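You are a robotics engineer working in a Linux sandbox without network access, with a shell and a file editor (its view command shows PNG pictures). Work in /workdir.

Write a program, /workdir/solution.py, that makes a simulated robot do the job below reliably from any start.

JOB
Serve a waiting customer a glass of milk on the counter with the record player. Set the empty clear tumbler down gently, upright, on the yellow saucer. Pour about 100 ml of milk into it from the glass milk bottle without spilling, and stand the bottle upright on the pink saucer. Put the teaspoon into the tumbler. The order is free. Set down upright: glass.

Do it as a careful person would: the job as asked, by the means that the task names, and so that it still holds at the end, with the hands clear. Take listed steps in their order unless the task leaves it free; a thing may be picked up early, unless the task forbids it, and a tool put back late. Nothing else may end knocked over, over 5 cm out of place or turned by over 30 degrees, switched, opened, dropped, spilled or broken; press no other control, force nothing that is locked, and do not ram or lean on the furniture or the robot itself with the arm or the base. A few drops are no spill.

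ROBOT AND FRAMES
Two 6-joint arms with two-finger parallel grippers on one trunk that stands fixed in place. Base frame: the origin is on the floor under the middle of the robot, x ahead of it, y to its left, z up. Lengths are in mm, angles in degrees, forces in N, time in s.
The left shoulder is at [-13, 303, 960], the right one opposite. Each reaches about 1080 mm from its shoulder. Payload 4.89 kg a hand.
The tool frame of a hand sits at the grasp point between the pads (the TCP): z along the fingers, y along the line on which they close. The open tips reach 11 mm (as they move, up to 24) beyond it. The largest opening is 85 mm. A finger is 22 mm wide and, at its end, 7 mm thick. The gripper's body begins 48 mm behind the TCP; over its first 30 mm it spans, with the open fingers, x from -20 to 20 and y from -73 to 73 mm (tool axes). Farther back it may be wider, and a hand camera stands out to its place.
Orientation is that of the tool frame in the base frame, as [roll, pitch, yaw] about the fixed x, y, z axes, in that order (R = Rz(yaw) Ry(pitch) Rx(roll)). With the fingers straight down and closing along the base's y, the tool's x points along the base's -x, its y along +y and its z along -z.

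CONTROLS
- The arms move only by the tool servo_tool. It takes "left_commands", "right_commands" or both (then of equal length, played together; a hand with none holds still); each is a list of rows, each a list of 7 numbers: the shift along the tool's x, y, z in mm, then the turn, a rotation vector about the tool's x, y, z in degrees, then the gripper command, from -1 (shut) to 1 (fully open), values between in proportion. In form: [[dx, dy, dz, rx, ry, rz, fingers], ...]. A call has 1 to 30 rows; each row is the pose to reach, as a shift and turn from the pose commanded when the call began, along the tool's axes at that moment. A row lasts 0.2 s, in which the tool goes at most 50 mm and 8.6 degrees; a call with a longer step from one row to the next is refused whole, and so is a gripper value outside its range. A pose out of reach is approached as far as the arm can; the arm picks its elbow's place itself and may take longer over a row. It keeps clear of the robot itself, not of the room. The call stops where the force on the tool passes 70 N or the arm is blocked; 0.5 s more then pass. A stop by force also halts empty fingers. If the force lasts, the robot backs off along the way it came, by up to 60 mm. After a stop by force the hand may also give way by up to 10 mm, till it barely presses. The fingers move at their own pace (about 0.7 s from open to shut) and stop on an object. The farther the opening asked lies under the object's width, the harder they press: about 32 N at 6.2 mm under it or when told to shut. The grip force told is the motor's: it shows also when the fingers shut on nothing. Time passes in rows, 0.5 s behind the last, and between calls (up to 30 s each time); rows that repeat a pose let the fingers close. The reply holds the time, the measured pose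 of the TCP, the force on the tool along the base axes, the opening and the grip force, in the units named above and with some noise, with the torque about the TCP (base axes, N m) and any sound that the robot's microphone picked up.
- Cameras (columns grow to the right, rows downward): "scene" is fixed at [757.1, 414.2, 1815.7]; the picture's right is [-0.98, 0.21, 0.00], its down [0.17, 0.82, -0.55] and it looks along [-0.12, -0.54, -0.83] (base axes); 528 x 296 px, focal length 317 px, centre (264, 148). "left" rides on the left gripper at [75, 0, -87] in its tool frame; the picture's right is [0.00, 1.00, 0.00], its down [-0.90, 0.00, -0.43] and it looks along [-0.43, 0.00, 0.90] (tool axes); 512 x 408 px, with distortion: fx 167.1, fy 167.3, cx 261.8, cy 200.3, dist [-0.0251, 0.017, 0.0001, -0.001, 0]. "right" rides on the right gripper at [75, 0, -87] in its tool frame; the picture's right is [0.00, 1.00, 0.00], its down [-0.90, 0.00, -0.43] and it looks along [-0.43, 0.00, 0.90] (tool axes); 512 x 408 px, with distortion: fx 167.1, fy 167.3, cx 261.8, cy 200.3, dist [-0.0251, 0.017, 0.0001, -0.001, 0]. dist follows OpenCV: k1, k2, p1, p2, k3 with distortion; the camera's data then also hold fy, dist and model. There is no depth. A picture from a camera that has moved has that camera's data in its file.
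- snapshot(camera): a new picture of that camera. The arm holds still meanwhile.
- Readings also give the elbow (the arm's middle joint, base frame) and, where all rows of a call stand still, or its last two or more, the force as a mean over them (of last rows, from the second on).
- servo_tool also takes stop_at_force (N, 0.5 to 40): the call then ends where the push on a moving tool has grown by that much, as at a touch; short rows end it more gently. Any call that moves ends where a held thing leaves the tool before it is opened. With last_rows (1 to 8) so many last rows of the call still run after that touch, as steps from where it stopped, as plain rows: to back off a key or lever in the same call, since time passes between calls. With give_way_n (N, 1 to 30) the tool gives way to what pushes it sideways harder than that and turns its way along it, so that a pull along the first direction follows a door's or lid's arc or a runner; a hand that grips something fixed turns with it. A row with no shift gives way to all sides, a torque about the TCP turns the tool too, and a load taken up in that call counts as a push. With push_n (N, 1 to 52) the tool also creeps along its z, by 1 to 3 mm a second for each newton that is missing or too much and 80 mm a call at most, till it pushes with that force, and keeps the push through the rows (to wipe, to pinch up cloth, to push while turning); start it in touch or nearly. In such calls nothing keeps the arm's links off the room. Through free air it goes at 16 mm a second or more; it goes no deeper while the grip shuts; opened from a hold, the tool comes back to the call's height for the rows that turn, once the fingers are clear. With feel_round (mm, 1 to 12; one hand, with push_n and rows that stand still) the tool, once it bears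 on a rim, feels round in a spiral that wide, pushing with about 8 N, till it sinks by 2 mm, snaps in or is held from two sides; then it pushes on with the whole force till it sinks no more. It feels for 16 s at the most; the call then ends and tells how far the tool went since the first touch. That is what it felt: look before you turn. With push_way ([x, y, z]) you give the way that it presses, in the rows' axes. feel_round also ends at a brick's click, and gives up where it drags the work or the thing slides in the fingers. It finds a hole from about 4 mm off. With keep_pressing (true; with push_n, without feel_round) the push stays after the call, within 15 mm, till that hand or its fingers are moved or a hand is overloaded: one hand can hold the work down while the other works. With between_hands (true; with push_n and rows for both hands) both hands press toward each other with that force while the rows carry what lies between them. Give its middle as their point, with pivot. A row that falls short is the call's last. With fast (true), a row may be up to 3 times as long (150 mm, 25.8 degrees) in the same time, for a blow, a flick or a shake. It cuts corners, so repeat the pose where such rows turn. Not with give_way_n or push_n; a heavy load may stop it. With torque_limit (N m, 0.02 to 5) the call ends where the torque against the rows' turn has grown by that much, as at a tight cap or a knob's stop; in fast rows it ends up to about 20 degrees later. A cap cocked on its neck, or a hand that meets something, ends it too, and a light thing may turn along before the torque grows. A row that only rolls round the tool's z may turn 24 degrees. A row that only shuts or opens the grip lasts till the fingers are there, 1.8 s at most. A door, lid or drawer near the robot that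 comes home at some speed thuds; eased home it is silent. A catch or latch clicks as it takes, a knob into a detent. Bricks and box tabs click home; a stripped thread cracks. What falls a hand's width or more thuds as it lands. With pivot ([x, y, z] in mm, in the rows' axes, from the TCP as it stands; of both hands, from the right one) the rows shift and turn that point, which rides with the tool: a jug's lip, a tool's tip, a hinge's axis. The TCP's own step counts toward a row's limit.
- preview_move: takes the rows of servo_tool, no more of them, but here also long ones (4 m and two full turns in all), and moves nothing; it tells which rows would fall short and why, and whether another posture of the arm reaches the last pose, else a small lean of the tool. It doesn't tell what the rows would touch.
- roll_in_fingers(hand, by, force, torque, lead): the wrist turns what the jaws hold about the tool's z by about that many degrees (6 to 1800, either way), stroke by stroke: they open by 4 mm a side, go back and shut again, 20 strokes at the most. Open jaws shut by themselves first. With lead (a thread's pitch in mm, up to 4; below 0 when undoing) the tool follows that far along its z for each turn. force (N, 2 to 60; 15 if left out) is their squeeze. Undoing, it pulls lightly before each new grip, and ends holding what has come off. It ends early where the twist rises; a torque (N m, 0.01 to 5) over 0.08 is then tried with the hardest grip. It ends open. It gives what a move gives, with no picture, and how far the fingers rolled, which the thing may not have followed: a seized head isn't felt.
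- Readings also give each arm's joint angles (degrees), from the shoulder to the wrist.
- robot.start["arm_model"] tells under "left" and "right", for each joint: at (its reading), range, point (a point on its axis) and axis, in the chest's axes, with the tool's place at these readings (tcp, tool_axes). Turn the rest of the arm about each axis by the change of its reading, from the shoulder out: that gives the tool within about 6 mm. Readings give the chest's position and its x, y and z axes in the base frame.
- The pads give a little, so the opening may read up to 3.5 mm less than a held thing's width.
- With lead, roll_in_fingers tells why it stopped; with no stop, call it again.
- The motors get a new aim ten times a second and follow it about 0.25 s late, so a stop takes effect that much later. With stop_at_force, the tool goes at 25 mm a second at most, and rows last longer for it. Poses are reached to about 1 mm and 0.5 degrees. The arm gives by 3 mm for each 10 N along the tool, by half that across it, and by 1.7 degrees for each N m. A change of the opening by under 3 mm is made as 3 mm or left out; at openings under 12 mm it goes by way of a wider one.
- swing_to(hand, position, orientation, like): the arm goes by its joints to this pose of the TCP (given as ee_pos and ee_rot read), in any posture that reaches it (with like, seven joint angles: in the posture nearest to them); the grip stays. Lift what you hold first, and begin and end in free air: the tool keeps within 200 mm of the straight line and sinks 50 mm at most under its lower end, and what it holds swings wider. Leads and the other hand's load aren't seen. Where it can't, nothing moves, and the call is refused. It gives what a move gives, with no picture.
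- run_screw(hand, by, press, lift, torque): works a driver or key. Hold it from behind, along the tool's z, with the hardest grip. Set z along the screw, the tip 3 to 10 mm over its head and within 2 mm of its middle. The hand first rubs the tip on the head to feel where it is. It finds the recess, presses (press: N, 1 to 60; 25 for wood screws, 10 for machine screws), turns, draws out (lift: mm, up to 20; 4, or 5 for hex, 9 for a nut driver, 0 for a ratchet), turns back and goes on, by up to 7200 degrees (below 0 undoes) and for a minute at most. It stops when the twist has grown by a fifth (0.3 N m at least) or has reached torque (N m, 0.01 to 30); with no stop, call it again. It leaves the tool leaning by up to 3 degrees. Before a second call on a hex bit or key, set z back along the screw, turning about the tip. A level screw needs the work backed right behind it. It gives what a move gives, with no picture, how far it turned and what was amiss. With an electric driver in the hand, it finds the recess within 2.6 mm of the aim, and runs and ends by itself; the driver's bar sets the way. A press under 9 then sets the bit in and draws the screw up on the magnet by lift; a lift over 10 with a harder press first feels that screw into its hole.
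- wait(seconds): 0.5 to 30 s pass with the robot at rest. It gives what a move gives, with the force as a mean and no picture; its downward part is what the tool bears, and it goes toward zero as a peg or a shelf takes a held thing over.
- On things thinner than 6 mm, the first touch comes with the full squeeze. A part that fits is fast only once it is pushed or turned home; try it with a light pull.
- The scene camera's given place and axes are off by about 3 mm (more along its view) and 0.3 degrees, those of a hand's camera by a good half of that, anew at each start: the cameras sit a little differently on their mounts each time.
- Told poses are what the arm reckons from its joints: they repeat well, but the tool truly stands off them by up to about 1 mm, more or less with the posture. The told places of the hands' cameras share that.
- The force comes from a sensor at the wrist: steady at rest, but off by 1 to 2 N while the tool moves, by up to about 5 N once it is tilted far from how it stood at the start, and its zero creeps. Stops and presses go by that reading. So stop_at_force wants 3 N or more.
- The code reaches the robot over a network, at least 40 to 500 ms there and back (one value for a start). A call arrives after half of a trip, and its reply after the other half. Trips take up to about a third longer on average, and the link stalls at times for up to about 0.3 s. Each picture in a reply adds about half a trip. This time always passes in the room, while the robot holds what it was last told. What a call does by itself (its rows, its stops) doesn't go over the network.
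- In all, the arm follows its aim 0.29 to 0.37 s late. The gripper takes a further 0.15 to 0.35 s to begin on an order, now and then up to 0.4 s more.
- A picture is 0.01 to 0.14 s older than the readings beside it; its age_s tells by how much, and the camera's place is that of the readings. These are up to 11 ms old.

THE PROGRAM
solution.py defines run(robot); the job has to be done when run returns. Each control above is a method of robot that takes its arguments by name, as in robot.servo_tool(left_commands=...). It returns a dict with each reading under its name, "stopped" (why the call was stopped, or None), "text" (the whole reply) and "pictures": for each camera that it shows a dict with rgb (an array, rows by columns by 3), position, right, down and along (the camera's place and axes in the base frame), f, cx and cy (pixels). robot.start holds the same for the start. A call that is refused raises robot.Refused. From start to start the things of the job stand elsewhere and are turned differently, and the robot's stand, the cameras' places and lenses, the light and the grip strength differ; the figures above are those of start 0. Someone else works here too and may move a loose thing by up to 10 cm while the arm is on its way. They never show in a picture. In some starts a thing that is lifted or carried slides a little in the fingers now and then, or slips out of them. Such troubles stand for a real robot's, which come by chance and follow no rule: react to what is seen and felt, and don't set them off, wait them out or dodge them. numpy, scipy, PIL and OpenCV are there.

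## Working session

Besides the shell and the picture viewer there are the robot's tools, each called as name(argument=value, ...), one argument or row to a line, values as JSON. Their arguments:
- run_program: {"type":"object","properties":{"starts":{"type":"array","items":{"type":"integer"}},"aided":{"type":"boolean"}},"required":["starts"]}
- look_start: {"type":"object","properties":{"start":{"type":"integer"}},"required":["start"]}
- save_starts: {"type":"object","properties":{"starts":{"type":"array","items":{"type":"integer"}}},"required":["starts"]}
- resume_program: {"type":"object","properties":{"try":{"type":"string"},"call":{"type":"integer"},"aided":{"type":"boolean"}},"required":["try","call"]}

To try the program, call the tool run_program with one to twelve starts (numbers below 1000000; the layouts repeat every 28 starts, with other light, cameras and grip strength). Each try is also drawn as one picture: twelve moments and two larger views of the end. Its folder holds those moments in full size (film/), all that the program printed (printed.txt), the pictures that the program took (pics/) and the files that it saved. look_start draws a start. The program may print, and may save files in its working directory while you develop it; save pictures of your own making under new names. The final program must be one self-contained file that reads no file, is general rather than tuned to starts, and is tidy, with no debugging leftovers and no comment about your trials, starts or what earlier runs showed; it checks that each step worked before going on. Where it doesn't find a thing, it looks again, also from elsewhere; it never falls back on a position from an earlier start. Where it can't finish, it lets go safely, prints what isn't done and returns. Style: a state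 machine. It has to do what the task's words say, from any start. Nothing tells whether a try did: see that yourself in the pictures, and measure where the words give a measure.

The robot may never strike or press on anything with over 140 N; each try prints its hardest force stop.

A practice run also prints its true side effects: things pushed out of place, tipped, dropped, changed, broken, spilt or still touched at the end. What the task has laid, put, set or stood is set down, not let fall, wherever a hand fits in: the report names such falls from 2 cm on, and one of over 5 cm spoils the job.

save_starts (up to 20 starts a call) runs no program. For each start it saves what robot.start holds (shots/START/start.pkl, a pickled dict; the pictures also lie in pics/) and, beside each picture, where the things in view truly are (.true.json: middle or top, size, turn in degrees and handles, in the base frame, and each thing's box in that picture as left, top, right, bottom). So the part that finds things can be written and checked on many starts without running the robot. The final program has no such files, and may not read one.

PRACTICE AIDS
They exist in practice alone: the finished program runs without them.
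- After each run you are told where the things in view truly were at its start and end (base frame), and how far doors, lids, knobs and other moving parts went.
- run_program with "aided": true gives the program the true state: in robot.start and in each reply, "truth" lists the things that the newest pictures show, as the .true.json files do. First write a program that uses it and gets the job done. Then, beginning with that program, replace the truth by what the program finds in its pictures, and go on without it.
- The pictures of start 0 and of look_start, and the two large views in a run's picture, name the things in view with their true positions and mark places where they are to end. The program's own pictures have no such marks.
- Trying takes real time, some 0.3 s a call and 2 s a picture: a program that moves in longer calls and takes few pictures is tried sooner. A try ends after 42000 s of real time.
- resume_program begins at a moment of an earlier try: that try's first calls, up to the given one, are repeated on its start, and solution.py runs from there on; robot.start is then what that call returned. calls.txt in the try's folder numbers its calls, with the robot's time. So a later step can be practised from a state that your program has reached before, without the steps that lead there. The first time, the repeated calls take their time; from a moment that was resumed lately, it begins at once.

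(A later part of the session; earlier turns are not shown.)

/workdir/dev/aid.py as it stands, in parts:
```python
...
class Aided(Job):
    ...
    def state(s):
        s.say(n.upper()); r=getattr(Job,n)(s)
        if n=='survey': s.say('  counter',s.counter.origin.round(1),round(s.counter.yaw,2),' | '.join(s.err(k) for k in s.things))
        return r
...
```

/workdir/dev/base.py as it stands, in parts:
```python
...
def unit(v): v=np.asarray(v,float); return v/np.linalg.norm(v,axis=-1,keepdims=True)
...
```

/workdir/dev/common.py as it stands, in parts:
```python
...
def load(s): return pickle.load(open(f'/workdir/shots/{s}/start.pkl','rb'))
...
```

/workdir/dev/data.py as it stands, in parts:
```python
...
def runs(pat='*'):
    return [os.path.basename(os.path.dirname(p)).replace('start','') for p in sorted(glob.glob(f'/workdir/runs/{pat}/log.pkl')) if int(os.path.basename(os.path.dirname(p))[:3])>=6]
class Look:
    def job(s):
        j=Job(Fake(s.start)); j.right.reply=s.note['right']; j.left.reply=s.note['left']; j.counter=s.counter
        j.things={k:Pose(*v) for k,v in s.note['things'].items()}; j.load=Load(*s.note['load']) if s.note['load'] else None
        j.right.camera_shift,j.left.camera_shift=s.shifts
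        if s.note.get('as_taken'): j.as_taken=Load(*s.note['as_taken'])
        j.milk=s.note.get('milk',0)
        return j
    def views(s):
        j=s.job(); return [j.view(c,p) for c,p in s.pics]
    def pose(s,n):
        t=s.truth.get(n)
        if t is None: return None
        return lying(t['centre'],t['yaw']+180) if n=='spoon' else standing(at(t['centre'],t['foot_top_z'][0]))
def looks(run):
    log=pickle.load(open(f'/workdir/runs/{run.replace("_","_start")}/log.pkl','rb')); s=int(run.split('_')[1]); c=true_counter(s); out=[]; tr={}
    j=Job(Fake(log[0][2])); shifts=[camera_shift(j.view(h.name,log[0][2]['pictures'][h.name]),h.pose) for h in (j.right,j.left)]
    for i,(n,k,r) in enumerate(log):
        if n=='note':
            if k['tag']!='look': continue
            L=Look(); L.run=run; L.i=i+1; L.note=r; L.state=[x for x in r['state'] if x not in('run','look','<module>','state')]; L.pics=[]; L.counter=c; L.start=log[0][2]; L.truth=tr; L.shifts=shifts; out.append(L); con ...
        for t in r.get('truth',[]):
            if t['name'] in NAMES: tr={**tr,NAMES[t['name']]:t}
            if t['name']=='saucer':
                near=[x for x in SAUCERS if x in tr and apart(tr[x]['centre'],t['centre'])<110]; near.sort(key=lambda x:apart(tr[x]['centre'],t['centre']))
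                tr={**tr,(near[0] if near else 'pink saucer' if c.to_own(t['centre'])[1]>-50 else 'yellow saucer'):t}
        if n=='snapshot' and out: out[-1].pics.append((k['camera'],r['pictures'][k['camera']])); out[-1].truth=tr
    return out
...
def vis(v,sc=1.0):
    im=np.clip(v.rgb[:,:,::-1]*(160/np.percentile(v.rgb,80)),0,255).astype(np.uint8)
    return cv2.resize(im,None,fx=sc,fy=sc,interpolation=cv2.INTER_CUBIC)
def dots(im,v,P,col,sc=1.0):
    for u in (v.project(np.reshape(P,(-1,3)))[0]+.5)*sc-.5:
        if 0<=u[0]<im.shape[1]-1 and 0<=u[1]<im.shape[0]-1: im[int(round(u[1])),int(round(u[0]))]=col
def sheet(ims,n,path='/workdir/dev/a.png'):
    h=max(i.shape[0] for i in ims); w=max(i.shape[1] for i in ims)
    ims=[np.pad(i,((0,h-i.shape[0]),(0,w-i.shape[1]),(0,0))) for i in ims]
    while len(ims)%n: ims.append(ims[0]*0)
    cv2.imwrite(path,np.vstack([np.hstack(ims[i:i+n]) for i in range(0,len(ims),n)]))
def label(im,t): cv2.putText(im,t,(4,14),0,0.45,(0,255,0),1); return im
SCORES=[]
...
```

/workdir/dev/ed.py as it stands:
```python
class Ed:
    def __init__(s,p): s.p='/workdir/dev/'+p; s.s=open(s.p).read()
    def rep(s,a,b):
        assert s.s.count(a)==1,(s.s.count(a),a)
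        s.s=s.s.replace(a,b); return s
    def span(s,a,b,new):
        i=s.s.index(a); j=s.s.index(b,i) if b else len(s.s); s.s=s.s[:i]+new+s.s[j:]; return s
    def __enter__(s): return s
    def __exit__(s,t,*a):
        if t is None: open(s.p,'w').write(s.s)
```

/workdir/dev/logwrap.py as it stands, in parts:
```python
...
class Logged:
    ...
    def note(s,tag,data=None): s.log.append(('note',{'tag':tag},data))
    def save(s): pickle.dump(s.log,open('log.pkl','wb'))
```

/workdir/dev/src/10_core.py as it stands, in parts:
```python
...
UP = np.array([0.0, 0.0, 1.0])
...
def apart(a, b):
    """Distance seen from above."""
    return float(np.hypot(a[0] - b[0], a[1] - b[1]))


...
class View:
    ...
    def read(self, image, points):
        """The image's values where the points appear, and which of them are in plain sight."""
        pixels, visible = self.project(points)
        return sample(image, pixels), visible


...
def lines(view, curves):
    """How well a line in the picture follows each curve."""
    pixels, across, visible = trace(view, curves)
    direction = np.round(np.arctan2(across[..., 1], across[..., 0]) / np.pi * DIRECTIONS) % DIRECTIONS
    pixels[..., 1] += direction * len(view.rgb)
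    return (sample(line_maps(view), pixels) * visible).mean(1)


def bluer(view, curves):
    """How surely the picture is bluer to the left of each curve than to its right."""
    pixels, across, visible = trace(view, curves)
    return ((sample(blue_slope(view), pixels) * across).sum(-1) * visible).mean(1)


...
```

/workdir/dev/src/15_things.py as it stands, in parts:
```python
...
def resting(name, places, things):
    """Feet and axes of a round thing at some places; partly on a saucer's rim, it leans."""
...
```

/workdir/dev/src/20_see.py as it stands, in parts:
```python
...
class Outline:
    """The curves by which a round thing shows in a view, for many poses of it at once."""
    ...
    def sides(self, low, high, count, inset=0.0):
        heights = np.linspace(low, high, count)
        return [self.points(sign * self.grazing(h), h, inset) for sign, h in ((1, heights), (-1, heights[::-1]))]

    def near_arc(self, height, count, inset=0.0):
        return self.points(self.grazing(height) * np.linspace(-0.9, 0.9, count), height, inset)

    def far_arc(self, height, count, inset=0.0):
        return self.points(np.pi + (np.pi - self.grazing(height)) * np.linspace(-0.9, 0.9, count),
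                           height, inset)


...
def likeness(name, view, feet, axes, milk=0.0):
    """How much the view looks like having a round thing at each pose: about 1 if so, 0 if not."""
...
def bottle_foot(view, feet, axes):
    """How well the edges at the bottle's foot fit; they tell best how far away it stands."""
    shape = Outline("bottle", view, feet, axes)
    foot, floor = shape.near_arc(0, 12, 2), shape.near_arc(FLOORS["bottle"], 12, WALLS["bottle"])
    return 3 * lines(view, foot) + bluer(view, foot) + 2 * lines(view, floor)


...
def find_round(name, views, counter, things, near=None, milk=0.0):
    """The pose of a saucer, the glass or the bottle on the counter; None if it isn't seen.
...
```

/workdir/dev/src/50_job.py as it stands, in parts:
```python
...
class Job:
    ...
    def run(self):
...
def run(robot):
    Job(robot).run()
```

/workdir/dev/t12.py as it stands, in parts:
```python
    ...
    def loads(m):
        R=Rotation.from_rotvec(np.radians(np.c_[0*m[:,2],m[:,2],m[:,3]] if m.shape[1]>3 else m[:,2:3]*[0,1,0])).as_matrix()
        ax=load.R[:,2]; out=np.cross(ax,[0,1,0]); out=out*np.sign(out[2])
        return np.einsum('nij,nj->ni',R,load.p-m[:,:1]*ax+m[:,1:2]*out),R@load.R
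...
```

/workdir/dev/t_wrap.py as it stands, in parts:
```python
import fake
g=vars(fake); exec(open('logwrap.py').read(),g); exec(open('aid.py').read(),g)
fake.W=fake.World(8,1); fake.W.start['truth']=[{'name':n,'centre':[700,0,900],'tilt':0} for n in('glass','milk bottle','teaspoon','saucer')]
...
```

```bash
cd /workdir; for s in 8 16 1 2 3 4 14 22; do echo "=== $s"; grep -v "score\|gauge\|load bottle\|load glass\|load spoon\|again off\|INHAND.*spoon" runs/014_start$s/printed.txt | cut -c1-190; done
```

```text
=== 8
[0 0 0s] FIND_ROOM
[1 1 0s] SURVEY
[17 12 13s]   counter [558.7  72.2   0. ] -0.19 yellow saucer [ 784. -115.  900.] err [-1.9  1.4] | pink saucer [651. 140. 900.] err [-0.5 -1.6] | bottle [1039.    7.  900.] err [-0.8  0.8] 
[17 12 13s] TAKE_GLASS
  MOVED 19 26.1 glass [ 766. -255.  945.] [ 812. -295.  945.] 0 [714.8, -252.2, 1032.7] ['travel', 'line_up', 'take', 'take_glass']
  INHAND 29 41.3 glass [27.7 -0.9 45. ] -0.2 70.3 ['take', 'take_glass', 'state']
take_glass: the glass has slid in the fingers
[31 23 41s] RECOVER
  STOP 32 stopped in row 7 (right hand): the held thing left the tool; the commanded pose is now the measured one ['travel', 'carry_over', 'put_back', 'recover']
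  INHAND 32 44.1 glass [ 47.6 -12.2  57.1] -0.8 25.5 ['travel', 'carry_over', 'put_back', 'recover']
recover: a move was stopped: stopped in row 7 (right hand): the held thing left the tool; the commanded pose is now the measured one
[32 24 44s] LET_GO
[34 26 52s] SURVEY
survey: the glass isn't seen
[50 37 64s] RECOVER
[52 39 84s] SURVEY
[68 50 95s]   counter [558.7  72.2   0. ] -0.19 yellow saucer [ 784. -117.  900.] err [-1.6 -1.1] | pink saucer [651. 140. 900.] err [-0.8 -1.6] | bottle [1040.    6.  900.] err [ 0.5 -0.3] 
[68 50 95s] TAKE_GLASS
  INHAND 76 127.9 glass [ 6.9  0.3 24.9] -0.1 70.3 ['take', 'take_glass', 'state']
[78 58 128s] PLACE_GLASS
[92 70 145s] TAKE_BOTTLE
  INHAND 103 163.9 bottle [78.1 -0.6 38.6] 0.6 53.6 ['take', 'take_bottle', 'state']
[105 80 164s] PLACE_BOTTLE
[119 92 184s] TAKE_BOTTLE
  INHAND 132 210.1 bottle [-0.4 -0.1  1.4] 0.3 78.4 ['take', 'take_bottle', 'state']
[134 104 210s] POUR
  STOP 135 stopped in row 5 (right hand): the held thing left the tool; the commanded pose is now the measured one ['travel', 'face_glass', 'pour', 'state']
  INHAND 135 213.3 bottle [-65.9 -15.7  74. ] 3.9 21.8 ['travel', 'face_glass', 'pour', 'state']
  MOVED 135 213.3 saucer1 [653. 142. 907.] [650. 141. 907.] 0 [603.9, 90.6, 1072.2] ['travel', 'face_glass', 'pour', 'state']
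pour: a move was stopped: stopped in row 5 (right hand): the held thing left the tool; the commanded pose is now the measured one
[135 105 213s] RECOVER
[138 108 219s] SURVEY
[156 121 236s]   counter [558.7  72.2   0. ] -0.19 yellow saucer [ 783. -118.  900.] err [-2.9 -1.6] | pink saucer [649. 139. 900.] err [-0.8 -1.6] | spoon [ 638. -248.  906.] err [ 0.7 -2.1
[156 121 236s] TAKE_BOTTLE
  INHAND 169 277.0 bottle [ 0.  -1.   8.5] 4.4 78.8 ['take', 'take_bottle', 'state']
take_bottle: the bottle has slid in the fingers
[171 133 277s] RECOVER
  INHAND 175 283.2 bottle [-0.2 -0.1  7.7] 19.7 78.8 ['travel', 'carry_over', 'put_back', 'recover']
  INHAND 178 286.0 bottle [-0.8 -0.4  8.3] 1.7 78.8 ['travel', 'carry_over', 'put_back', 'recover']
  INHAND 185 304.7 bottle [-3.4  0.3  2. ] -0.1 85.1 ['set_opening', 'put_down', 'put_back', 'recover', 'state']
[189 148 312s] SURVEY
[207 161 331s]   counter [558.7  72.2   0. ] -0.19 yellow saucer [ 783. -118.  900.] err [-2.6 -1.6] | pink saucer [650. 138. 900.] err [-0.1 -1.9] | spoon [ 638. -248.  906.] err [ 0.7 -2.1
[207 161 331s] TAKE_BOTTLE
  INHAND 217 368.0 bottle [-0.3 -0.3  1. ] -0.3 78.4 ['take', 'take_bottle', 'state']
[219 171 368s] POUR
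[222 173 374s]   level milk 0.0 -> 0.0 full 275.01207565213775 kept 520.0
[222 173 374s]   tip Pour(yaw=np.float64(7.738649778529748), side=1) 275.01207565213775
[275 210 435s]   level milk 100.0 -> 103.6 full 275.01207565213775 kept 167.0
[275 210 435s] PLACE_BOTTLE
  INHAND 284 452.9 bottle [-1.8 -2.2  2.2] 0.9 85.1 ['set_opening', 'put_down', 'put_on', 'place_bottle', 'state']
[289 222 455s] TAKE_SPOON
[306 237 488s] PLACE_SPOON
[313 243 504s] CHECK_SPOON
[315 244 504s] FINISH
Served, with 104 ml of milk.
=== 16
[0 0 0s] FIND_ROOM
[1 1 0s] SURVEY
[17 12 16s]   counter [561.5  19.4   0. ] -0.16 yellow saucer [ 719. -153.  900.] err [ 0.5 -5. ] | pink saucer [638.  80. 900.] err [ 0.7 -3.1] | bottle [1051. -315.  900.] err [ 2.4 -3.4] 
[17 12 16s] TAKE_GLASS
  MOVED 19 30.7 glass [ 938. -303.  945.] [ 959. -249.  945.] 0 [887.1, -301.7, 1030.8] ['travel', 'line_up', 'take', 'take_glass']
  INHAND 29 45.9 glass [33.2  1.7 41.8] 0.8 71.1 ['take', 'take_glass', 'state']
take_glass: the glass has slid in the fingers
[31 23 46s] RECOVER
[42 33 67s] SURVEY
[58 44 80s]   counter [561.5  19.4   0. ] -0.16 yellow saucer [ 719. -152.  900.] err [ 0.7 -3.8] | pink saucer [637.  80. 900.] err [ 0.2 -3.3] | bottle [1052. -315.  900.] err [ 2.8 -2.6] 
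[58 44 80s] TAKE_GLASS
  INHAND 66 115.3 glass [16.   0.1 20.5] -0.3 70.3 ['take', 'take_glass', 'state']
[68 52 115s] PLACE_GLASS
[82 64 135s] TAKE_BOTTLE
  INHAND 95 162.8 bottle [-0.2  1.6  4. ] -0.1 79.2 ['take', 'take_bottle', 'state']
[97 76 163s] POUR
[100 78 171s]   level milk 0.0 -> 0.0 full 349.01130885974106 kept 520.0
[100 78 171s]   tip Pour(yaw=np.float64(12.241966909391113), side=1) 349.01130885974106
[150 113 238s]   level milk 101.0 -> 98.8 full 349.01130885974106 kept 249.0
[150 113 238s] PLACE_BOTTLE
[164 125 262s] TAKE_SPOON
  STOP 178 stopped in row 5 (right hand): the held thing left the tool; the commanded pose is now the measured one ['travel', 'rise_and_unwind', 'take', 'take_spoon']
take_spoon: a move was stopped: stopped in row 5 (right hand): the held thing left the tool; the commanded pose is now the measured one
[178 138 297s] RECOVER
[181 141 302s] SURVEY
[197 152 316s]   counter [561.5  19.4   0. ] -0.16 yellow saucer [ 716. -149.  900.] err [-2.2 -1. ] | pink saucer [637.  81. 900.] err [-0.1 -2.3] | glass [ 719. -152.  905.] err [ 0.9 -1.6
[197 152 316s] TAKE_SPOON
[212 165 363s] PLACE_SPOON
[219 171 383s] CHECK_SPOON
[221 172 383s] FINISH
Served, with 99 ml of milk.
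=== 1
[0 0 0s] FIND_ROOM
[1 1 0s] SURVEY
[17 12 14s]   counter [558.2  70.4   0. ] 0.47 yellow saucer [758. -67. 900.] err [1.1 2.5] | pink saucer [659. 143. 900.] err [-1.4  0.7] | bottle [1088. -247.  900.] err [3.5 2.4] | glass 
[17 12 14s] TAKE_GLASS
  INHAND 25 40.2 glass [36.2 -1.9 41.8] -0.1 71.3 ['take', 'take_glass', 'state']
take_glass: the glass has slid in the fingers
[27 20 40s] RECOVER
[38 30 60s] SURVEY
[54 41 71s]   counter [558.2  70.4   0. ] 0.47 yellow saucer [757. -66. 900.] err [-0.4  3.2] | pink saucer [658. 143. 900.] err [-1.7  0.9] | bottle [1087. -246.  900.] err [3.2 2.6] | spoo
[54 41 71s] TAKE_GLASS
  INHAND 62 106.8 glass [16.8 -1.1 20. ] -0.1 70.3 ['take', 'take_glass', 'state']
[64 49 107s] PLACE_GLASS
[78 61 126s] TAKE_BOTTLE
  INHAND 88 149.8 bottle [-30.6   0.9   5.9] -0.2 78.7 ['take', 'take_bottle', 'state']
take_bottle: the bottle has slid in the fingers
[90 71 150s] RECOVER
  INHAND 94 156.2 bottle [-31.3   0.6   6.1] 3.5 78.7 ['put_down', 'put_back', 'recover', 'state']
  INHAND 97 165.6 bottle [-34.1  -0.2  10.5] -0.3 85.2 ['set_opening', 'put_down', 'put_back', 'recover', 'state']
[101 81 173s] SURVEY
[119 94 190s]   counter [558.2  70.4   0. ] 0.47 yellow saucer [756. -67. 900.] err [-0.6  2.4] | pink saucer [659. 143. 900.] err [-0.7  1.2] | spoon [ 676. -195.  906.] err [4.3 0.3] | gla
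[119 94 190s] TAKE_BOTTLE
  INHAND 132 233.6 bottle [0.3 0.6 3. ] -0.2 78.5 ['take', 'take_bottle', 'state']
[134 106 234s] POUR
[137 108 239s]   level milk 0.0 -> 0.0 full 322.5041208450772 kept 520.0
[137 108 239s]   tip Pour(yaw=np.float64(16.9019711463916), side=1) 322.5041208450772
[187 143 301s]   level milk 100.0 -> 101.7 full 322.5041208450772 kept 228.0
[187 143 301s] PLACE_BOTTLE
[201 155 323s] TAKE_SPOON
  MOVED 214 352.0 spoon [ 672. -195.  907.] [ 762. -163.  907.] 0 [628.3, -202.0, 947.9] ['take', 'take_spoon', 'state']
  MOVED 215 355.8 spoon [ 762. -163.  907.] [ 766. -162.  907.] 0 [628.7, -202.0, 923.6] ['feel_toward', 'take', 'take_spoon', 'state']
take_spoon: the spoon isn't in the hand
[216 168 358s] RECOVER
[221 173 371s] SURVEY
[237 184 382s]   counter [558.2  70.4   0. ] 0.47 yellow saucer [757. -67. 900.] err [0.3 1.7] | pink saucer [658. 143. 900.] err [-1.9  0.7] | glass [757. -67. 905.] err [0.8 1.2] | bottle 
[237 184 382s] TAKE_SPOON
  MOVED 247 422.1 spoon [ 766. -162.  907.] [ 764. -156.  910.] 9 [722.1, -168.2, 924.7] ['set_opening', 'take', 'take_spoon', 'state']
[252 197 433s] PLACE_SPOON
[262 205 455s] CHECK_SPOON
[267 208 457s] FINISH
Served, with 102 ml of milk.
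=== 2
[0 0 0s] FIND_ROOM
[1 1 0s] SURVEY
[17 12 15s]   counter [610.5  69.7   0. ] -0.14 yellow saucer [693. -88. 900.] err [-0.2  1.3] | pink saucer [711. 128. 900.] err [ 0.6 -0.5] | bottle [1023.  -89.  900.] err [ 2.6 -1. ] | g
[17 12 15s] TAKE_GLASS
  INHAND 25 39.4 glass [16.2  1.1 19.7] -0.0 70.0 ['take', 'take_glass', 'state']
[27 20 39s] PLACE_GLASS
[41 32 57s] TAKE_BOTTLE
  INHAND 51 79.8 bottle [-1.9 -0.4  4.2] -0.1 78.4 ['take', 'take_bottle', 'state']
[53 42 80s] POUR
  STOP 54 stopped in row 7 (right hand): the held thing left the tool; the commanded pose is now the measured one ['travel', 'face_glass', 'pour', 'state']
  INHAND 54 83.4 bottle [-53.8  -5.9  76.4] -0.3 33.2 ['travel', 'face_glass', 'pour', 'state']
pour: a move was stopped: stopped in row 7 (right hand): the held thing left the tool; the commanded pose is now the measured one
[54 43 83s] RECOVER
[57 46 89s] SURVEY
[75 59 106s]   counter [610.5  69.7   0. ] -0.14 yellow saucer [692. -88. 900.] err [-1.4  0.6] | pink saucer [710. 128. 900.] err [ 0.4 -0.5] | spoon [ 670. -276.  906.] err [-0.4 -2.4] | g
[75 59 106s] TAKE_BOTTLE
  INHAND 85 145.6 bottle [ 1.2 -0.9  3.6] -0.1 79.2 ['take', 'take_bottle', 'state']
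[87 69 146s] POUR
  INHAND 88 152.3 bottle [-1.4 -1.   3. ] -0.2 79.2 ['travel', 'face_glass', 'pour', 'state']
[90 71 152s]   level milk 0.0 -> 0.0 full 304.83266216863467 kept 520.0
[90 71 152s]   tip Pour(yaw=np.float64(17.71753004098541), side=1) 304.83266216863467
[149 112 218s]   level milk 100.1 -> 102.5 full 304.83266216863467 kept 175.9
[149 112 218s] PLACE_BOTTLE
  INHAND 156 235.8 bottle [-4.4 -0.2  3. ] 1.7 78.9 ['feel_toward', 'lower_until_touch', 'put_down', 'put_on']
[163 124 241s] TAKE_SPOON
[180 139 278s] PLACE_SPOON
[187 145 296s] CHECK_SPOON
[189 146 296s] FINISH
Served, with 102 ml of milk.
=== 3
[0 0 0s] FIND_ROOM
[1 1 0s] SURVEY
[17 12 15s]   counter [561.4  20.6   0. ] -0.12 yellow saucer [645. -85. 900.] err [ 0.7 -2.3] | pink saucer [629.  85. 900.] err [-0.  -0.8] | bottle [1096. -190.  900.] err [ 5.5 -0.4] | g
[17 12 15s] TAKE_GLASS
  MOVED 19 30.0 glass [ 945. -298.  945.] [ 932. -238.  945.] 0 [893.9, -296.8, 1032.7] ['travel', 'line_up', 'take', 'take_glass']
  MOVED 22 32.3 glass [ 932. -238.  945.] [ 928. -215.  945.] 0 [893.8, -296.5, 1032.8] ['set_opening', 'line_up', 'take', 'take_glass', 'state']
  INHAND 29 45.3 glass [16.2 -0.2 19.7] -0.4 69.7 ['take', 'take_glass', 'state']
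[31 23 45s] PLACE_GLASS
[45 35 65s] TAKE_BOTTLE
  INHAND 56 86.0 bottle [75.2  0.6 38.6] 0.9 53.6 ['take', 'take_bottle', 'state']
[58 45 86s] PLACE_BOTTLE
[73 58 111s] TAKE_BOTTLE
  INHAND 83 136.0 bottle [-0.7 -0.4  3. ] 0.9 79.6 ['take', 'take_bottle', 'state']
[85 68 136s] POUR
[88 70 144s]   level milk 0.0 -> 0.0 full 261.75848164480584 kept 520.0
[88 70 144s]   tip Pour(yaw=np.float64(19.839533071150985), side=1) 261.75848164480584
[138 105 210s]   level milk 100.0 -> 99.8 full 261.75848164480584 kept 163.0
[138 105 210s] PLACE_BOTTLE
[152 117 233s] TAKE_SPOON
[172 134 274s] PLACE_SPOON
[179 140 294s] CHECK_SPOON
[181 141 294s] FINISH
Served, with 100 ml of milk.
=== 4
[0 0 0s] FIND_ROOM
[1 1 0s] SURVEY
[17 12 12s]   counter [610.6  68.4   0. ] 0.0 yellow saucer [ 695. -146.  900.] err [ 0.9 -2.9] | pink saucer [706. 108. 900.] err [-0.1 -2.6] | bottle [1074. -130.  900.] err [ 3.6 -2. ] | 
[17 12 12s] TAKE_GLASS
  INHAND 25 34.5 glass [34.3  1.5 40.5] -0.1 71.7 ['take', 'take_glass', 'state']
take_glass: the glass has slid in the fingers
[27 20 34s] RECOVER
[38 30 52s] SURVEY
[54 41 61s]   counter [610.6  68.4   0. ] 0.0 yellow saucer [ 694. -147.  900.] err [ 0.1 -4.4] | pink saucer [705. 108. 900.] err [-0.9 -3.1] | bottle [1074. -130.  900.] err [ 4.3 -2. ] | 
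[54 41 61s] TAKE_GLASS
  INHAND 62 93.1 glass [18.4  0.7 19. ] -0.2 71.1 ['take', 'take_glass', 'state']
[64 49 93s] PLACE_GLASS
[78 61 109s] TAKE_BOTTLE
  INHAND 91 132.6 bottle [-0.7 -0.8  2.8] 0.7 79.2 ['take', 'take_bottle', 'state']
[93 73 133s] POUR
[96 75 141s]   level milk 0.0 -> 0.0 full 308.1460606704676 kept 520.0
[96 75 141s]   tip Pour(yaw=np.float64(13.274617419182125), side=1) 308.1460606704676
  INHAND 147 198.4 bottle [-3.3  0.3  2.4] -1.0 78.5 ['travel', 'pour', 'state']
[149 112 198s]   level milk 100.0 -> 103.6 full 308.1460606704676 kept 202.0
[149 112 198s] PLACE_BOTTLE
  INHAND 158 216.9 bottle [-4.7 -1.5  4.3] 1.9 85.3 ['set_opening', 'put_down', 'put_on', 'place_bottle', 'state']
[163 124 219s] TAKE_SPOON
take_spoon: it found no way there; nothing moved
[164 125 223s] RECOVER
[166 127 225s] SURVEY
[184 140 240s]   counter [610.6  68.4   0. ] 0.0 yellow saucer [1148. -405.  900.] err [ 454.4 -261.6] | pink saucer [706. 108. 900.] err [-0.1 -2.9] | spoon [ 647. -428.  906.] err [ 0.6 -3
[184 140 240s] TAKE_GLASS
  INHAND 195 271.5 glass [22.   0.7  8.7] -0.0 71.1 ['take', 'take_glass', 'state']
take_glass: the glass has slid in the fingers
[197 150 272s] RECOVER
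  INHAND 205 288.9 glass [23.6 -0.8  9.4] 2.8 85.3 ['set_opening', 'put_down', 'put_back', 'recover', 'state']
[209 161 295s] SURVEY
[225 172 304s]   counter [610.6  68.4   0. ] 0.0 yellow saucer [ 695. -144.  900.] err [ 1.1 -0.4] | pink saucer [707. 108. 900.] err [ 0.9 -2.9] | spoon [ 647. -428.  906.] err [ 0.6 -3.6] 
[225 172 304s] TAKE_SPOON
[240 185 348s] PLACE_SPOON
[247 191 366s] CHECK_SPOON
[249 192 366s] FINISH
Served, with 104 ml of milk.
=== 14
[0 0 0s] FIND_ROOM
[1 1 0s] SURVEY
[17 12 15s]   counter [561.5  72.4   0. ] -0.19 yellow saucer [641. -51. 900.] err [ 1.4 -1.6] | pink saucer [632. 145. 900.] err [ 1.7 -0.1] | bottle [829. -79. 900.] err [1.3 0.1] | glass 
[17 12 15s] TAKE_BOTTLE
  INHAND 25 37.8 bottle [75.6 -0.3 40.8] -0.2 52.8 ['take', 'take_bottle', 'state']
[27 20 38s] PLACE_BOTTLE
  INHAND 36 54.9 bottle [77.6  1.9 40.6] 0.9 72.3 ['set_opening', 'put_down', 'put_on', 'place_bottle', 'state']
[41 32 57s] TAKE_GLASS
  INHAND 49 75.4 glass [17.5  0.2 20.3] -0.2 69.4 ['take', 'take_glass', 'state']
[51 40 75s] PLACE_GLASS
[65 52 94s] TAKE_BOTTLE
take_bottle: the bottle doesn't stay in one place
[86 68 119s] RECOVER
[89 71 125s] SURVEY
[107 84 142s]   counter [561.5  72.4   0. ] -0.19 yellow saucer [641. -51. 900.] err [ 1.1 -1.9] | pink saucer [629. 144. 900.] err [-1.  -0.6] | spoon [ 688. -266.  906.] err [ 7.4 -0. ] | 
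[107 84 142s] TAKE_BOTTLE
  INHAND 127 189.9 bottle [-4.   0.5 -4.5] -3.1 78.1 ['take', 'take_bottle', 'state']
[129 101 190s] POUR
  INHAND 130 198.5 bottle [-4.4  0.2 -4.3] 5.8 78.1 ['travel', 'face_glass', 'pour', 'state']
[132 103 198s]   level milk 0.0 -> 0.0 full 250.71381997202923 kept 520.0
[132 103 198s]   tip Pour(yaw=np.float64(22.403520528894227), side=1) 250.71381997202923
  INHAND 133 205.4 bottle [-4.2 -0.4 -4.3] -0.0 77.4 ['tilt_to', 'tip', 'tip', 'pour']
  INHAND 161 235.4 bottle [-4.  -0.1 -4.7] -7.7 77.4 ['tilt_to', 'tip', 'tip', 'pour']
pour: the bottle has slid in the fingers
[161 123 235s] RECOVER
  INHAND 162 237.3 bottle [-4.5 -0.4 -3.9] 16.6 77.4 ['travel', 'carry_over', 'put_back', 'recover']
  INHAND 165 240.5 bottle [-4.1 -0.1 -4.8] 4.7 77.4 ['travel', 'carry_over', 'put_back', 'recover']
  MOVED 172 254.3 bottle [ 736. -134.  990.] [ 732. -140.  987.] 0 [691.4, -183.3, 1013.4] ['put_down', 'put_back', 'recover', 'state']
[175 135 259s] SURVEY
[193 148 276s]   counter [561.5  72.4   0. ] -0.19 yellow saucer [642. -47. 900.] err [1.6 1.6] | pink saucer [632. 145. 900.] err [1.7 0.4] | spoon [ 690. -264.  906.] err [9.4 2. ] | glass
[193 148 276s] TAKE_BOTTLE
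  INHAND 201 309.8 bottle [74.3 -0.2 39.9] -0.2 53.8 ['take', 'take_bottle', 'state']
[203 156 310s] PLACE_BOTTLE
  INHAND 212 329.5 bottle [76.9  0.3 37.8] 1.6 74.2 ['set_opening', 'put_down', 'put_on', 'place_bottle', 'state']
[217 168 332s] TAKE_SPOON
[235 183 359s] PLACE_SPOON
[242 189 378s] CHECK_SPOON
[244 190 378s] FINISH
Served, with 94 ml of milk.
=== 22
[0 0 0s] FIND_ROOM
[1 1 0s] SURVEY
[17 12 15s]   counter [560.4  20.6   0. ] -0.12 yellow saucer [ 777. -284.  900.] err [ 2.  -2.3] | pink saucer [655.  72. 900.] err [ 0.2 -1.5] | bottle [ 721. -110.  900.] err [ 0.4 -1.4] 
[17 12 15s] TAKE_GLASS
  INHAND 25 38.9 glass [17.2  0.4 19.1] -0.1 69.6 ['take', 'take_glass', 'state']
[27 20 39s] PLACE_GLASS
[41 32 56s] TAKE_BOTTLE
  INHAND 51 77.4 bottle [-18.7   0.2   6.8] 0.7 78.4 ['take', 'take_bottle', 'state']
take_bottle: the bottle has slid in the fingers
[53 42 77s] RECOVER
[64 52 98s] SURVEY
[82 65 114s]   counter [560.4  20.6   0. ] -0.12 yellow saucer [ 775. -285.  900.] err [-0.5 -2.5] | pink saucer [655.  72. 900.] err [-0.  -1.6] | spoon [ 615. -407.  906.] err [ 1.5 -2.5] 
[82 65 114s] TAKE_BOTTLE
  INHAND 92 153.2 bottle [-0.9  0.   1.6] -0.1 78.0 ['take', 'take_bottle', 'state']
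[94 75 153s] POUR
[97 77 156s]   level milk 0.0 -> 0.0 full 309.25052683774527 kept 520.0
[97 77 156s]   tip Pour(yaw=np.float64(0.7667562328423863), side=-1) 309.25052683774527
  INHAND 98 162.7 bottle [-5.7  0.3  2.9] 0.2 77.6 ['tilt_to', 'tip', 'tip', 'pour']
[147 112 215s]   level milk 100.0 -> 102.5 full 309.25052683774527 kept 214.0
[147 112 215s] PLACE_BOTTLE
[161 124 233s] TAKE_SPOON
  MOVED 171 256.9 spoon [ 614. -405.  907.] [ 625. -458.  907.] 4 [595.2, -365.3, 947.9] ['take', 'take_spoon', 'state']
take_spoon: the spoon isn't in the hand
[173 135 262s] RECOVER
[178 140 274s] SURVEY
[194 151 285s]   counter [560.4  20.6   0. ] -0.12 yellow saucer [ 773. -281.  900.] err [-1.7  1.2] | pink saucer [655.  73. 900.] err [-0. -1.] | glass [ 775. -285.  905.] err [ 0.4 -2. ] 
[194 151 285s] TAKE_SPOON
[209 164 332s] PLACE_SPOON
[216 170 350s] CHECK_SPOON
[218 171 350s] FINISH
Served, with 102 ml of milk.
```

```bash
cd /workdir; sed -n '/65 52 94s\] TAKE_BOTTLE/,/175 135 259s/p' runs/014_start14/printed.txt | grep -v "gauge" | cut -c1-150 | paste -sd' ' | sed 's/ \[\([0-9]* [0-9]* [0-9]*s\)\]/\n[\1]/g' | cut -c1-260; echo; sed -n '/156 121 236s\] TAKE_BOTTLE/,/189 148/p' runs/014_start8/printed.txt | cut -c1-150; grep -h MOVED runs/*/printed.txt | awk '{print $4, $(NF-3), $(NF-2), $(NF-1), $NF}' | sort | uniq -c; ls runs/014*/log.pkl
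```

```text
[65 52 94s] TAKE_BOTTLE     score bottle 0.6 0.62 
[71 57 107s]   again off 6.9 bottle [627. 143. 907.] err [-3.2 -1.9]     score milk in bottle 0.46       score bottle 0.65 0.62 
[74 59 109s]   again off 18.7 bottle [642. 154. 909.] err [12.3  8.7]     score bottle 0.62 0.62 
[78 62 112s]   again off 18.2 bottle [627. 143. 907.] err [-2.6 -1.8]     score bottle 0.68 0.62 
[82 65 116s]   again off 18.8 bottle [643. 153. 909.] err [13.2  8.3]     score bottle 0.67 0.62 
[86 68 119s]   again off 13.9 bottle [633. 144. 907.] err [ 2.8 -0.8] take_bottle: the bottle doesn't stay in one place
[86 68 119s] RECOVER
[89 71 125s] SURVEY     score yellow saucer 1.61       score pink saucer 1.1       score bottle 0.95       score fallen glass 0.94  REJECTED     score glass 1.37       score spoon 0.78  
[107 84 142s]   counter [561.5  72.4   0. ] -0.19 yellow saucer [641. -51. 900.] err [ 1.1 -1.9] | pink saucer [629. 144. 900.] err [-1.  -0.6] | spoo
[107 84 142s] TAKE_BOTTLE     score bottle 0.66 0.62 
[113 89 173s]   again off 5.1 bottle [633. 144. 907.] err [ 3.3 -1.4]     score milk in bottle 0.49       score bottle 0.68 0.62 
[116 91 175s]   again off 6.1 bottle [627. 143. 907.] err [-2.8 -2.3]     score milk in bottle 0.46       score bottle 0.65 0.62 
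[119 93 177s]   again off 19.7 bottle [644. 153. 910.] err [14.3  7.5]     score bottle 0.62 0.62 
[123 96 180s]   again off 1.2 bottle [644. 154. 910.] err [13.9  8.6]     score milk in bottle 0.4     INHAND 127 189.9 bottle [-4.   0.5 -4.5] -3.1 78.1 ['take', 'take_bottle', 'state']     score held bottle 0.7  
[129 101 190s]   load bottle slide [2.6 0.9 2.1] w 78.1 err [ 2.3 -0.5 10.4]
[129 101 190s] POUR   INHAND 130 198.5 bottle [-4.4  0.2 -4.3] 5.8 78.1 ['travel', 'face_glass', 'pour', 'state']     score held bottle 0.68  
[132 103 198s]   load bottle slide [-1.2 -3.   0.2] w 78.1 err [ 5.3 -0.2  5.4]     score glass 0.92 0.62 
[132 103 198s]   again off 3.3 glass [642. -50. 905.] err [1.4 0.4]
[132 103 198s]   level milk 0.0 -> 0.0 full 250.71381997202923 kept 520.0
[132 103 198s]   tip Pour(yaw=np.float64(22.403520528894227), side=1) 250.71381997202923   INHAND 133 205.4 bottle [-4.2 -0.4 -4.3] -0.0 77.4 ['tilt_to', 'tip', 'tip', 'pour']     score held bottle 0.95  
[135 105 205s]   load bottle slide [ 1.9 -3.   1.2] w 77.4 err [2.1 0.4 6.3]     score held bottle 0.83  
[139 108 211s]   load bottle slide [ 6.8  0.  -0.8] w 77.4 err [-2.4  0.  11. ]     score held bottle 0.89  
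[142 110 213s]   load bottle slide [ 3.3 -3.   0.2] w 77.4 err [ 0.6 -0.4  6.8]     score held bottle 0.8  
[145 112 216s]   load bottle slide [ 4.4 -2.4  2.5] w 77.4 err [-0.2  0.5  8. ]     score held bottle 0.84  
[148 114 218s]   load bottle slide [-1.3 -2.8  0.1] w 77.4 err [5.8 0.4 5.8]     score held bottle 0.83  
[151 116 221s]   load bottle slide [ 2.7 -3.4  0. ] w 77.4 err [1.7 0.5 6.3]     score held bottle 0.87  
[154 118 224s]   load bottle slide [ 3.8 -2.5  2. ] w 77.4 err [ 0.9 -0.4  7.9]     score held bottle 1.02  
[157 120 226s]   load bottle slide [ 2.9 -3.5  0.2] w 77.4 err [ 0.4 -0.2  6.5]     score held bottle 0.88  
[160 122 229s]   load bottle slide [53.5 -2.2 14.2] w 77.4 err [-42.2   0.2  32.5]   INHAND 161 235.4 bottle [-4.  -0.1 -4.7] -7.7 77.4 ['tilt_to', 'tip', 'tip', 'pour'] pour: the bottle has slid in the fingers
[161 123 235s] RECOVER   INHAND 162 237.3 bottle [-4.5 -0.4 -3.9] 16.6 77.4 ['travel', 'carry_over', 'put_back', 'recover']     score held bottle 0.79  
[164 125 237s]   load bottle slide [-1.4 -2.9  1.4] w 77.4 err [ 5.8 -0.6  5.3]   INHAND 165 240.5 bottle [-4.1 -0.1 -4.8] 4.7 77.4 ['travel', 'carry_over', 'put_back', 'recover']     score held bottle 0.78  
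[167 127 240s]   load bottle slide [ 3.9 -2.5  1.3] w 77.4 err [0.2 0.1 7.7]   MOVED 172 254.3 bottle [ 736. -134.  990.] [ 732. -140.  987.] 0 [691.4, -183.3, 1013.4] ['put_down', 'put_back', 'recover', 'state']
[175 135 259s] SURVEY

[156 121 236s] TAKE_BOTTLE
    score bottle 0.7 0.62 
[162 126 266s]   again off 6.6 bottle [644. 133. 908.] err [-2.5 -4.7]
    score milk in bottle 0.45  
    score bottle 0.67 0.62 
[165 128 267s]   again off 0.3 bottle [644. 133. 908.] err [-2.8 -4.9]
    score milk in bottle 0.45  
  INHAND 169 277.0 bottle [ 0.  -1.   8.5] 4.4 78.8 ['take', 'take_bottle', 'state']
    score held bottle 0.61  
[171 133 277s]   load bottle slide [ 0.3  2.  -9.3] w 78.8 err [-2.2  1.  -3.4]
take_bottle: the bottle has slid in the fingers
[171 133 277s] RECOVER
    score held bottle 0.56  
[174 135 280s]   load bottle slide [27.8 -3.5 16.3] w 78.8 err [-27.   -0.2   3.2]
  INHAND 175 283.2 bottle [-0.2 -0.1  7.7] 19.7 78.8 ['travel', 'carry_over', 'put_back', 'recover']
    score held bottle 0.75  
[177 137 283s]   load bottle slide [-0.3  1.8 -6.4] w 78.8 err [-1.2  0.1 -2.8]
  INHAND 178 286.0 bottle [-0.8 -0.4  8.3] 1.7 78.8 ['travel', 'carry_over', 'put_back', 'recover']
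    score held bottle 0.53  REJECTED
[180 139 286s]   load bottle slide [45.  0.  0.] w 78.8 err [-45.2   0.4   0.7]
  INHAND 185 304.7 bottle [-3.4  0.3  2. ] -0.1 85.1 ['set_opening', 'put_down', 'put_back', 'recover', 'state']
[189 148 312s] SURVEY
      1 bottle ['put_down', 'put_back', 'recover', 'state']
      1 bottle ['put_down', 'put_on', 'place_bottle', 'state']
      4 glass 'line_up', 'take', 'take_glass', 'state']
      1 glass -237.1, 1048.2] ['tip', 'pour']
      1 glass 1032.1] ['set_opening', 'line_up', 'take_glass']
      1 glass 1032.1] ['travel', 'line_up', 'take_glass']
      1 glass 1037.0] ['tip', 'pour', '<module>']
      1 glass 1061.7] ['withdraw', 'recover', 'state']
      1 glass ['set_opening', 'withdraw', 'recover', 'state']
     10 glass ['travel', 'line_up', 'take', 'take_glass']
      2 glass ['weigh', 'tip', 'pour', '<module>']
      1 saucer0 ['travel', 'carry_over', 'put_on', 'place_glass']
      1 saucer0 ['weigh', 'tip', 'pour', '<module>']
      1 saucer1 ['put_down', 'put_on', 'place_bottle', 'state']
      1 saucer1 ['travel', 'face_glass', 'pour', 'state']
      1 spoon 927.0] ['set_opening', 'grasp_and_lift', 'take_spoon']
      1 spoon 947.5] ['take', 'take_spoon', 'state']
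      2 spoon 947.9] ['take', 'take_spoon', 'state']
      1 spoon 948.0] ['take', 'take_spoon', 'state']
      1 spoon 948.3] ['take', 'take_spoon', 'state']
      1 spoon ['feel_toward', 'take', 'take_spoon', 'state']
     10 spoon ['set_opening', 'take', 'take_spoon', 'state']
     13 spoon ['set_opening', 'withdraw', 'recover', 'state']
runs/014_start0/log.pkl
runs/014_start16/log.pkl
runs/014_start17/log.pkl
runs/014_start18/log.pkl
runs/014_start2/log.pkl
runs/014_start22/log.pkl
runs/014_start24/log.pkl
runs/014_start3/log.pkl
```

```bash
cd /workdir/dev; export OMP_NUM_THREADS=1 OPENBLAS_NUM_THREADS=1; python - <<'E'
from ed import Ed
with Ed('logwrap.py') as e:
    e.rep("    def save(s): pickle.dump(s.log,open('log.pkl','wb'))","""    def save(s):
        b=pickle.dumps(s.log); N=30_000_000
        for i in range(0,len(b),N): open('log.pkl'+('.%d'%(i//N) if i else ''),'wb').write(b[i:i+N])""")
with Ed('data.py') as e:
    e.rep("""log=pickle.load(open(f'/workdir/runs/{run.replace("_","_start")}/log.pkl','rb'));""","""log=pickle.loads(b''.join(open(p,'rb').read() for p in sorted(glob.glob(f'/workdir/runs/{run.replace("_","_start")}/log.pkl*'))));""")
E
cat > t_b2.py <<'E'
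from data import *
np.set_printoptions(precision=1,suppress=True,linewidth=200)
ims=[]
for r in runs():
    for l in looks(r):
        if l.state[0]=='line_up' and 'take_bottle' in l.state:
            j=l.job(); T=l.pose('bottle'); th=j.things
            if T is None: continue
            on=apart(T.p,th['pink saucer'].p)<30
            v=l.views(); SCORES.clear(); f=find_round('bottle',v,l.counter,th,th['bottle'].p)
            R=j.right.pose.R; fw=unit(R[:,2]*[1,1,0])
            e=None if f is None else np.array([(f.p-T.p)@fw,(f.p-T.p)@np.cross(UP,fw)])
            if on or e is None or abs(e).max()>3 or SCORES[-1]<0.8: print(r,l.i,'on' if on else '  ',j.right.posture,e,'%.2f'%SCORES[-1])
            if on and j.right.posture<0:
                im=vis(v[0],1.5); sh=Outline('bottle',v[0],T.p[None],UP)
                for c in [*sh.sides(5,172,14),sh.far_arc(176,8),sh.near_arc(0,8)]: dots(im,v[0],c,(0,255,0),1.5)
                ims.append(label(im[100:,130:650],r+' %d'%l.i))
sheet(ims[:6],3)
E
python t_b2.py
```

```text
013_8 53    1 [-0.8  0.6] 0.80
014_3 79 on -1 [ 0.7 -2.5] 0.68
```

View /workdir/dev/a.png

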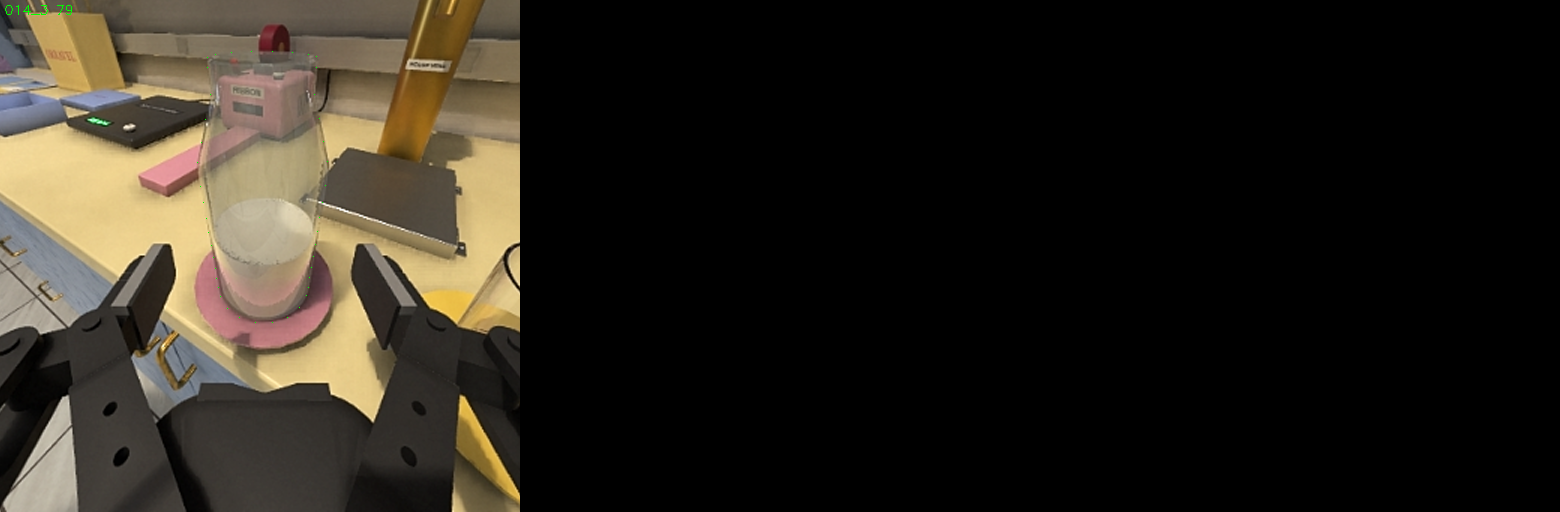

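```bash
cd /workdir/dev; export OMP_NUM_THREADS=1 OPENBLAS_NUM_THREADS=1; cat t_held.py; cat > t_b3.py <<'E'
from data import *
np.set_printoptions(precision=2,suppress=True,linewidth=200)
r,i=sys.argv[1],int(sys.argv[2])
l=[l for l in looks(r) if l.i==i][0]; j=l.job(); T=l.pose('bottle'); v=l.views()[0]; fw=unit(j.right.pose.R[:,2]*[1,1,0])
d=np.arange(-20,21,2.); feet,axes=resting('bottle',(T.p+d[:,None]*fw-2*np.cross(UP,fw))[:,:2],j.things)
sh=Outline('bottle',v,feet,axes)
C=dict(low=sh.sides(5,50,8,.5),up=sh.sides(55,114,8,.5),sho=sh.sides(124,158,6,.5),neck=sh.sides(161,174,6,.5),lip=[sh.far_arc(176,8,.5)],foot=[sh.near_arc(0,12,2)],floor=[sh.near_arc(5,12,2.5)])
f=lambda a:' '.join('%3d'%x for x in a)
print('      ',f(d))
for k,cs in C.items():
    print('%5s l'%k,f(100*sum(lines(v,c) for c in cs))); print('%5s b'%k,f(100*sum(bluer(v,c) for c in cs)))
print('like   ',f(100*likeness('bottle',v,feet,axes))); print('bfoot  ',f(100*bottle_foot(v,feet,axes)))
SCORES.clear(); s=find_round('pink saucer',[v],l.counter,j.things,j.things['pink saucer'].p); print(s.p-l.pose('pink saucer').p,SCORES,T.p-l.pose('pink saucer').p)
E
python t_b3.py 014_3 79
```

```text
from data import *
np.set_printoptions(precision=1,suppress=True,linewidth=200)
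for run in (sys.argv[1:] or runs()[1:]):
    ls=looks(run); base=None
    for k,l in enumerate(ls):
        j=l.job()
        if not j.load: base=None; continue
        nm=j.load.name
        if base is None or base.name!=nm: base=centred(j.load)
        v=l.views()[0]; P=j.right.pose; t=time.time(); m=find_slide(base,v,P); t=time.time()-t; s=SCORES[-1]
        if m is None: print(run,l.i,l.state[0],nm,'NONE',s); continue
        p,R=slid(base,m[None]); ld=Load(nm,p[0],R[0])
        th=thing_at(ld,P); h={'glass':45,'bottle':87.5,'spoon':70}[nm]; tr=l.truth[nm]
        ex=''
        if nm=='bottle' and l.state[0]=='pour':
            ex='ml %s true-pose %s'%(np.round(milk_in('bottle',v,th) or 0),np.round(milk_in('bottle',v,standing(np.array(tr['centre'])-87.5*UP)) or 0))
        print(run.ljust(7),'%3d'%l.i,l.state[0][:8].ljust(8),nm.ljust(6),'m',m,'err',P.R.T@(th.p+h*th.R[:,2]-tr['centre']),'tilt %.1f/%s'%(np.degrees(np.arccos(th.R[2,2])),tr['tilt']),'s %.2f  %.1fs'%(s,t),ex,flush=True)
       -20 -18 -16 -14 -12 -10  -8  -6  -4  -2   0   2   4   6   8  10  12  14  16  18  20
  low l  -1   0   3   5   5   4   7  15  25  27  23  21  22  24  25  26  26  25  22  16  10
  low b  21  23  20  10 -14 -42 -62 -70 -62 -43 -27 -27 -27 -28 -31 -24 -16  -5   5  16  29
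   up l  -5  -1   0   0  -1   0   5   7  13  19  24  28  28  22  21  21  19  14  13  14  17
   up b  44  41  37  34  35  40  47  57  67  66  62  66  69  61  56  52  49  47  44  42  38
  sho l  11  14  17  21  22  22  18  13  16  21  20  18  19  19  20  20  18  16  13  12  14
  sho b  29  25  21  22  24  23  23  21  12   4   5   0  -8 -10  -2   4   8  12  16  21  26
 neck l  15  14  12  11  10   9   4  -6  -8   4  15  16  11  12  15  13   9   6   4   4   3
 neck b  82  85  88  85  81  76  70  63  58  63  69  70  59  66  70  72  74  75  76  77  75
  lip l  -2   0   1   4   5   6   8   8   7   7   7   6   6   6   3  -6 -10  -7  -7  -6  -6
  lip b  25  26  27  29  31  32  32  30  31  34  36  39  41  39  30  18   8   2   2   1   0
 foot l  -8  -4   1   5   5   3   1   2  10  13  13   8   8   1  -5   0   9  13  12   7   3
 foot b   2   1  -1  -4   3  11  10   7  -1  -7  20  16 -22 -25 -12 -12  -6  -2  -9 -20 -23
floor l   1   6   5   2   1   2   9  13  13   9   9   4  -4  -2   6  12  14   9   4   2   2
floor b  -1  -2   3  12  13  10  -1 -12   4  30 -10 -28 -17 -13 -10  -2  -6 -16 -22 -20 -18
like     33  40  46  50  50  48  45  40  45  54  63  57  46  37  33  31  33  35  31  23  21
bfoot   -19   0  13  18  24  26  33  42  57  51  78  49  -6 -26 -14  12  49  58  38   6  -8
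[-1.82 -0.88  0.  ] [np.float64(0.7396142030752143)] [0. 0. 7.]
```

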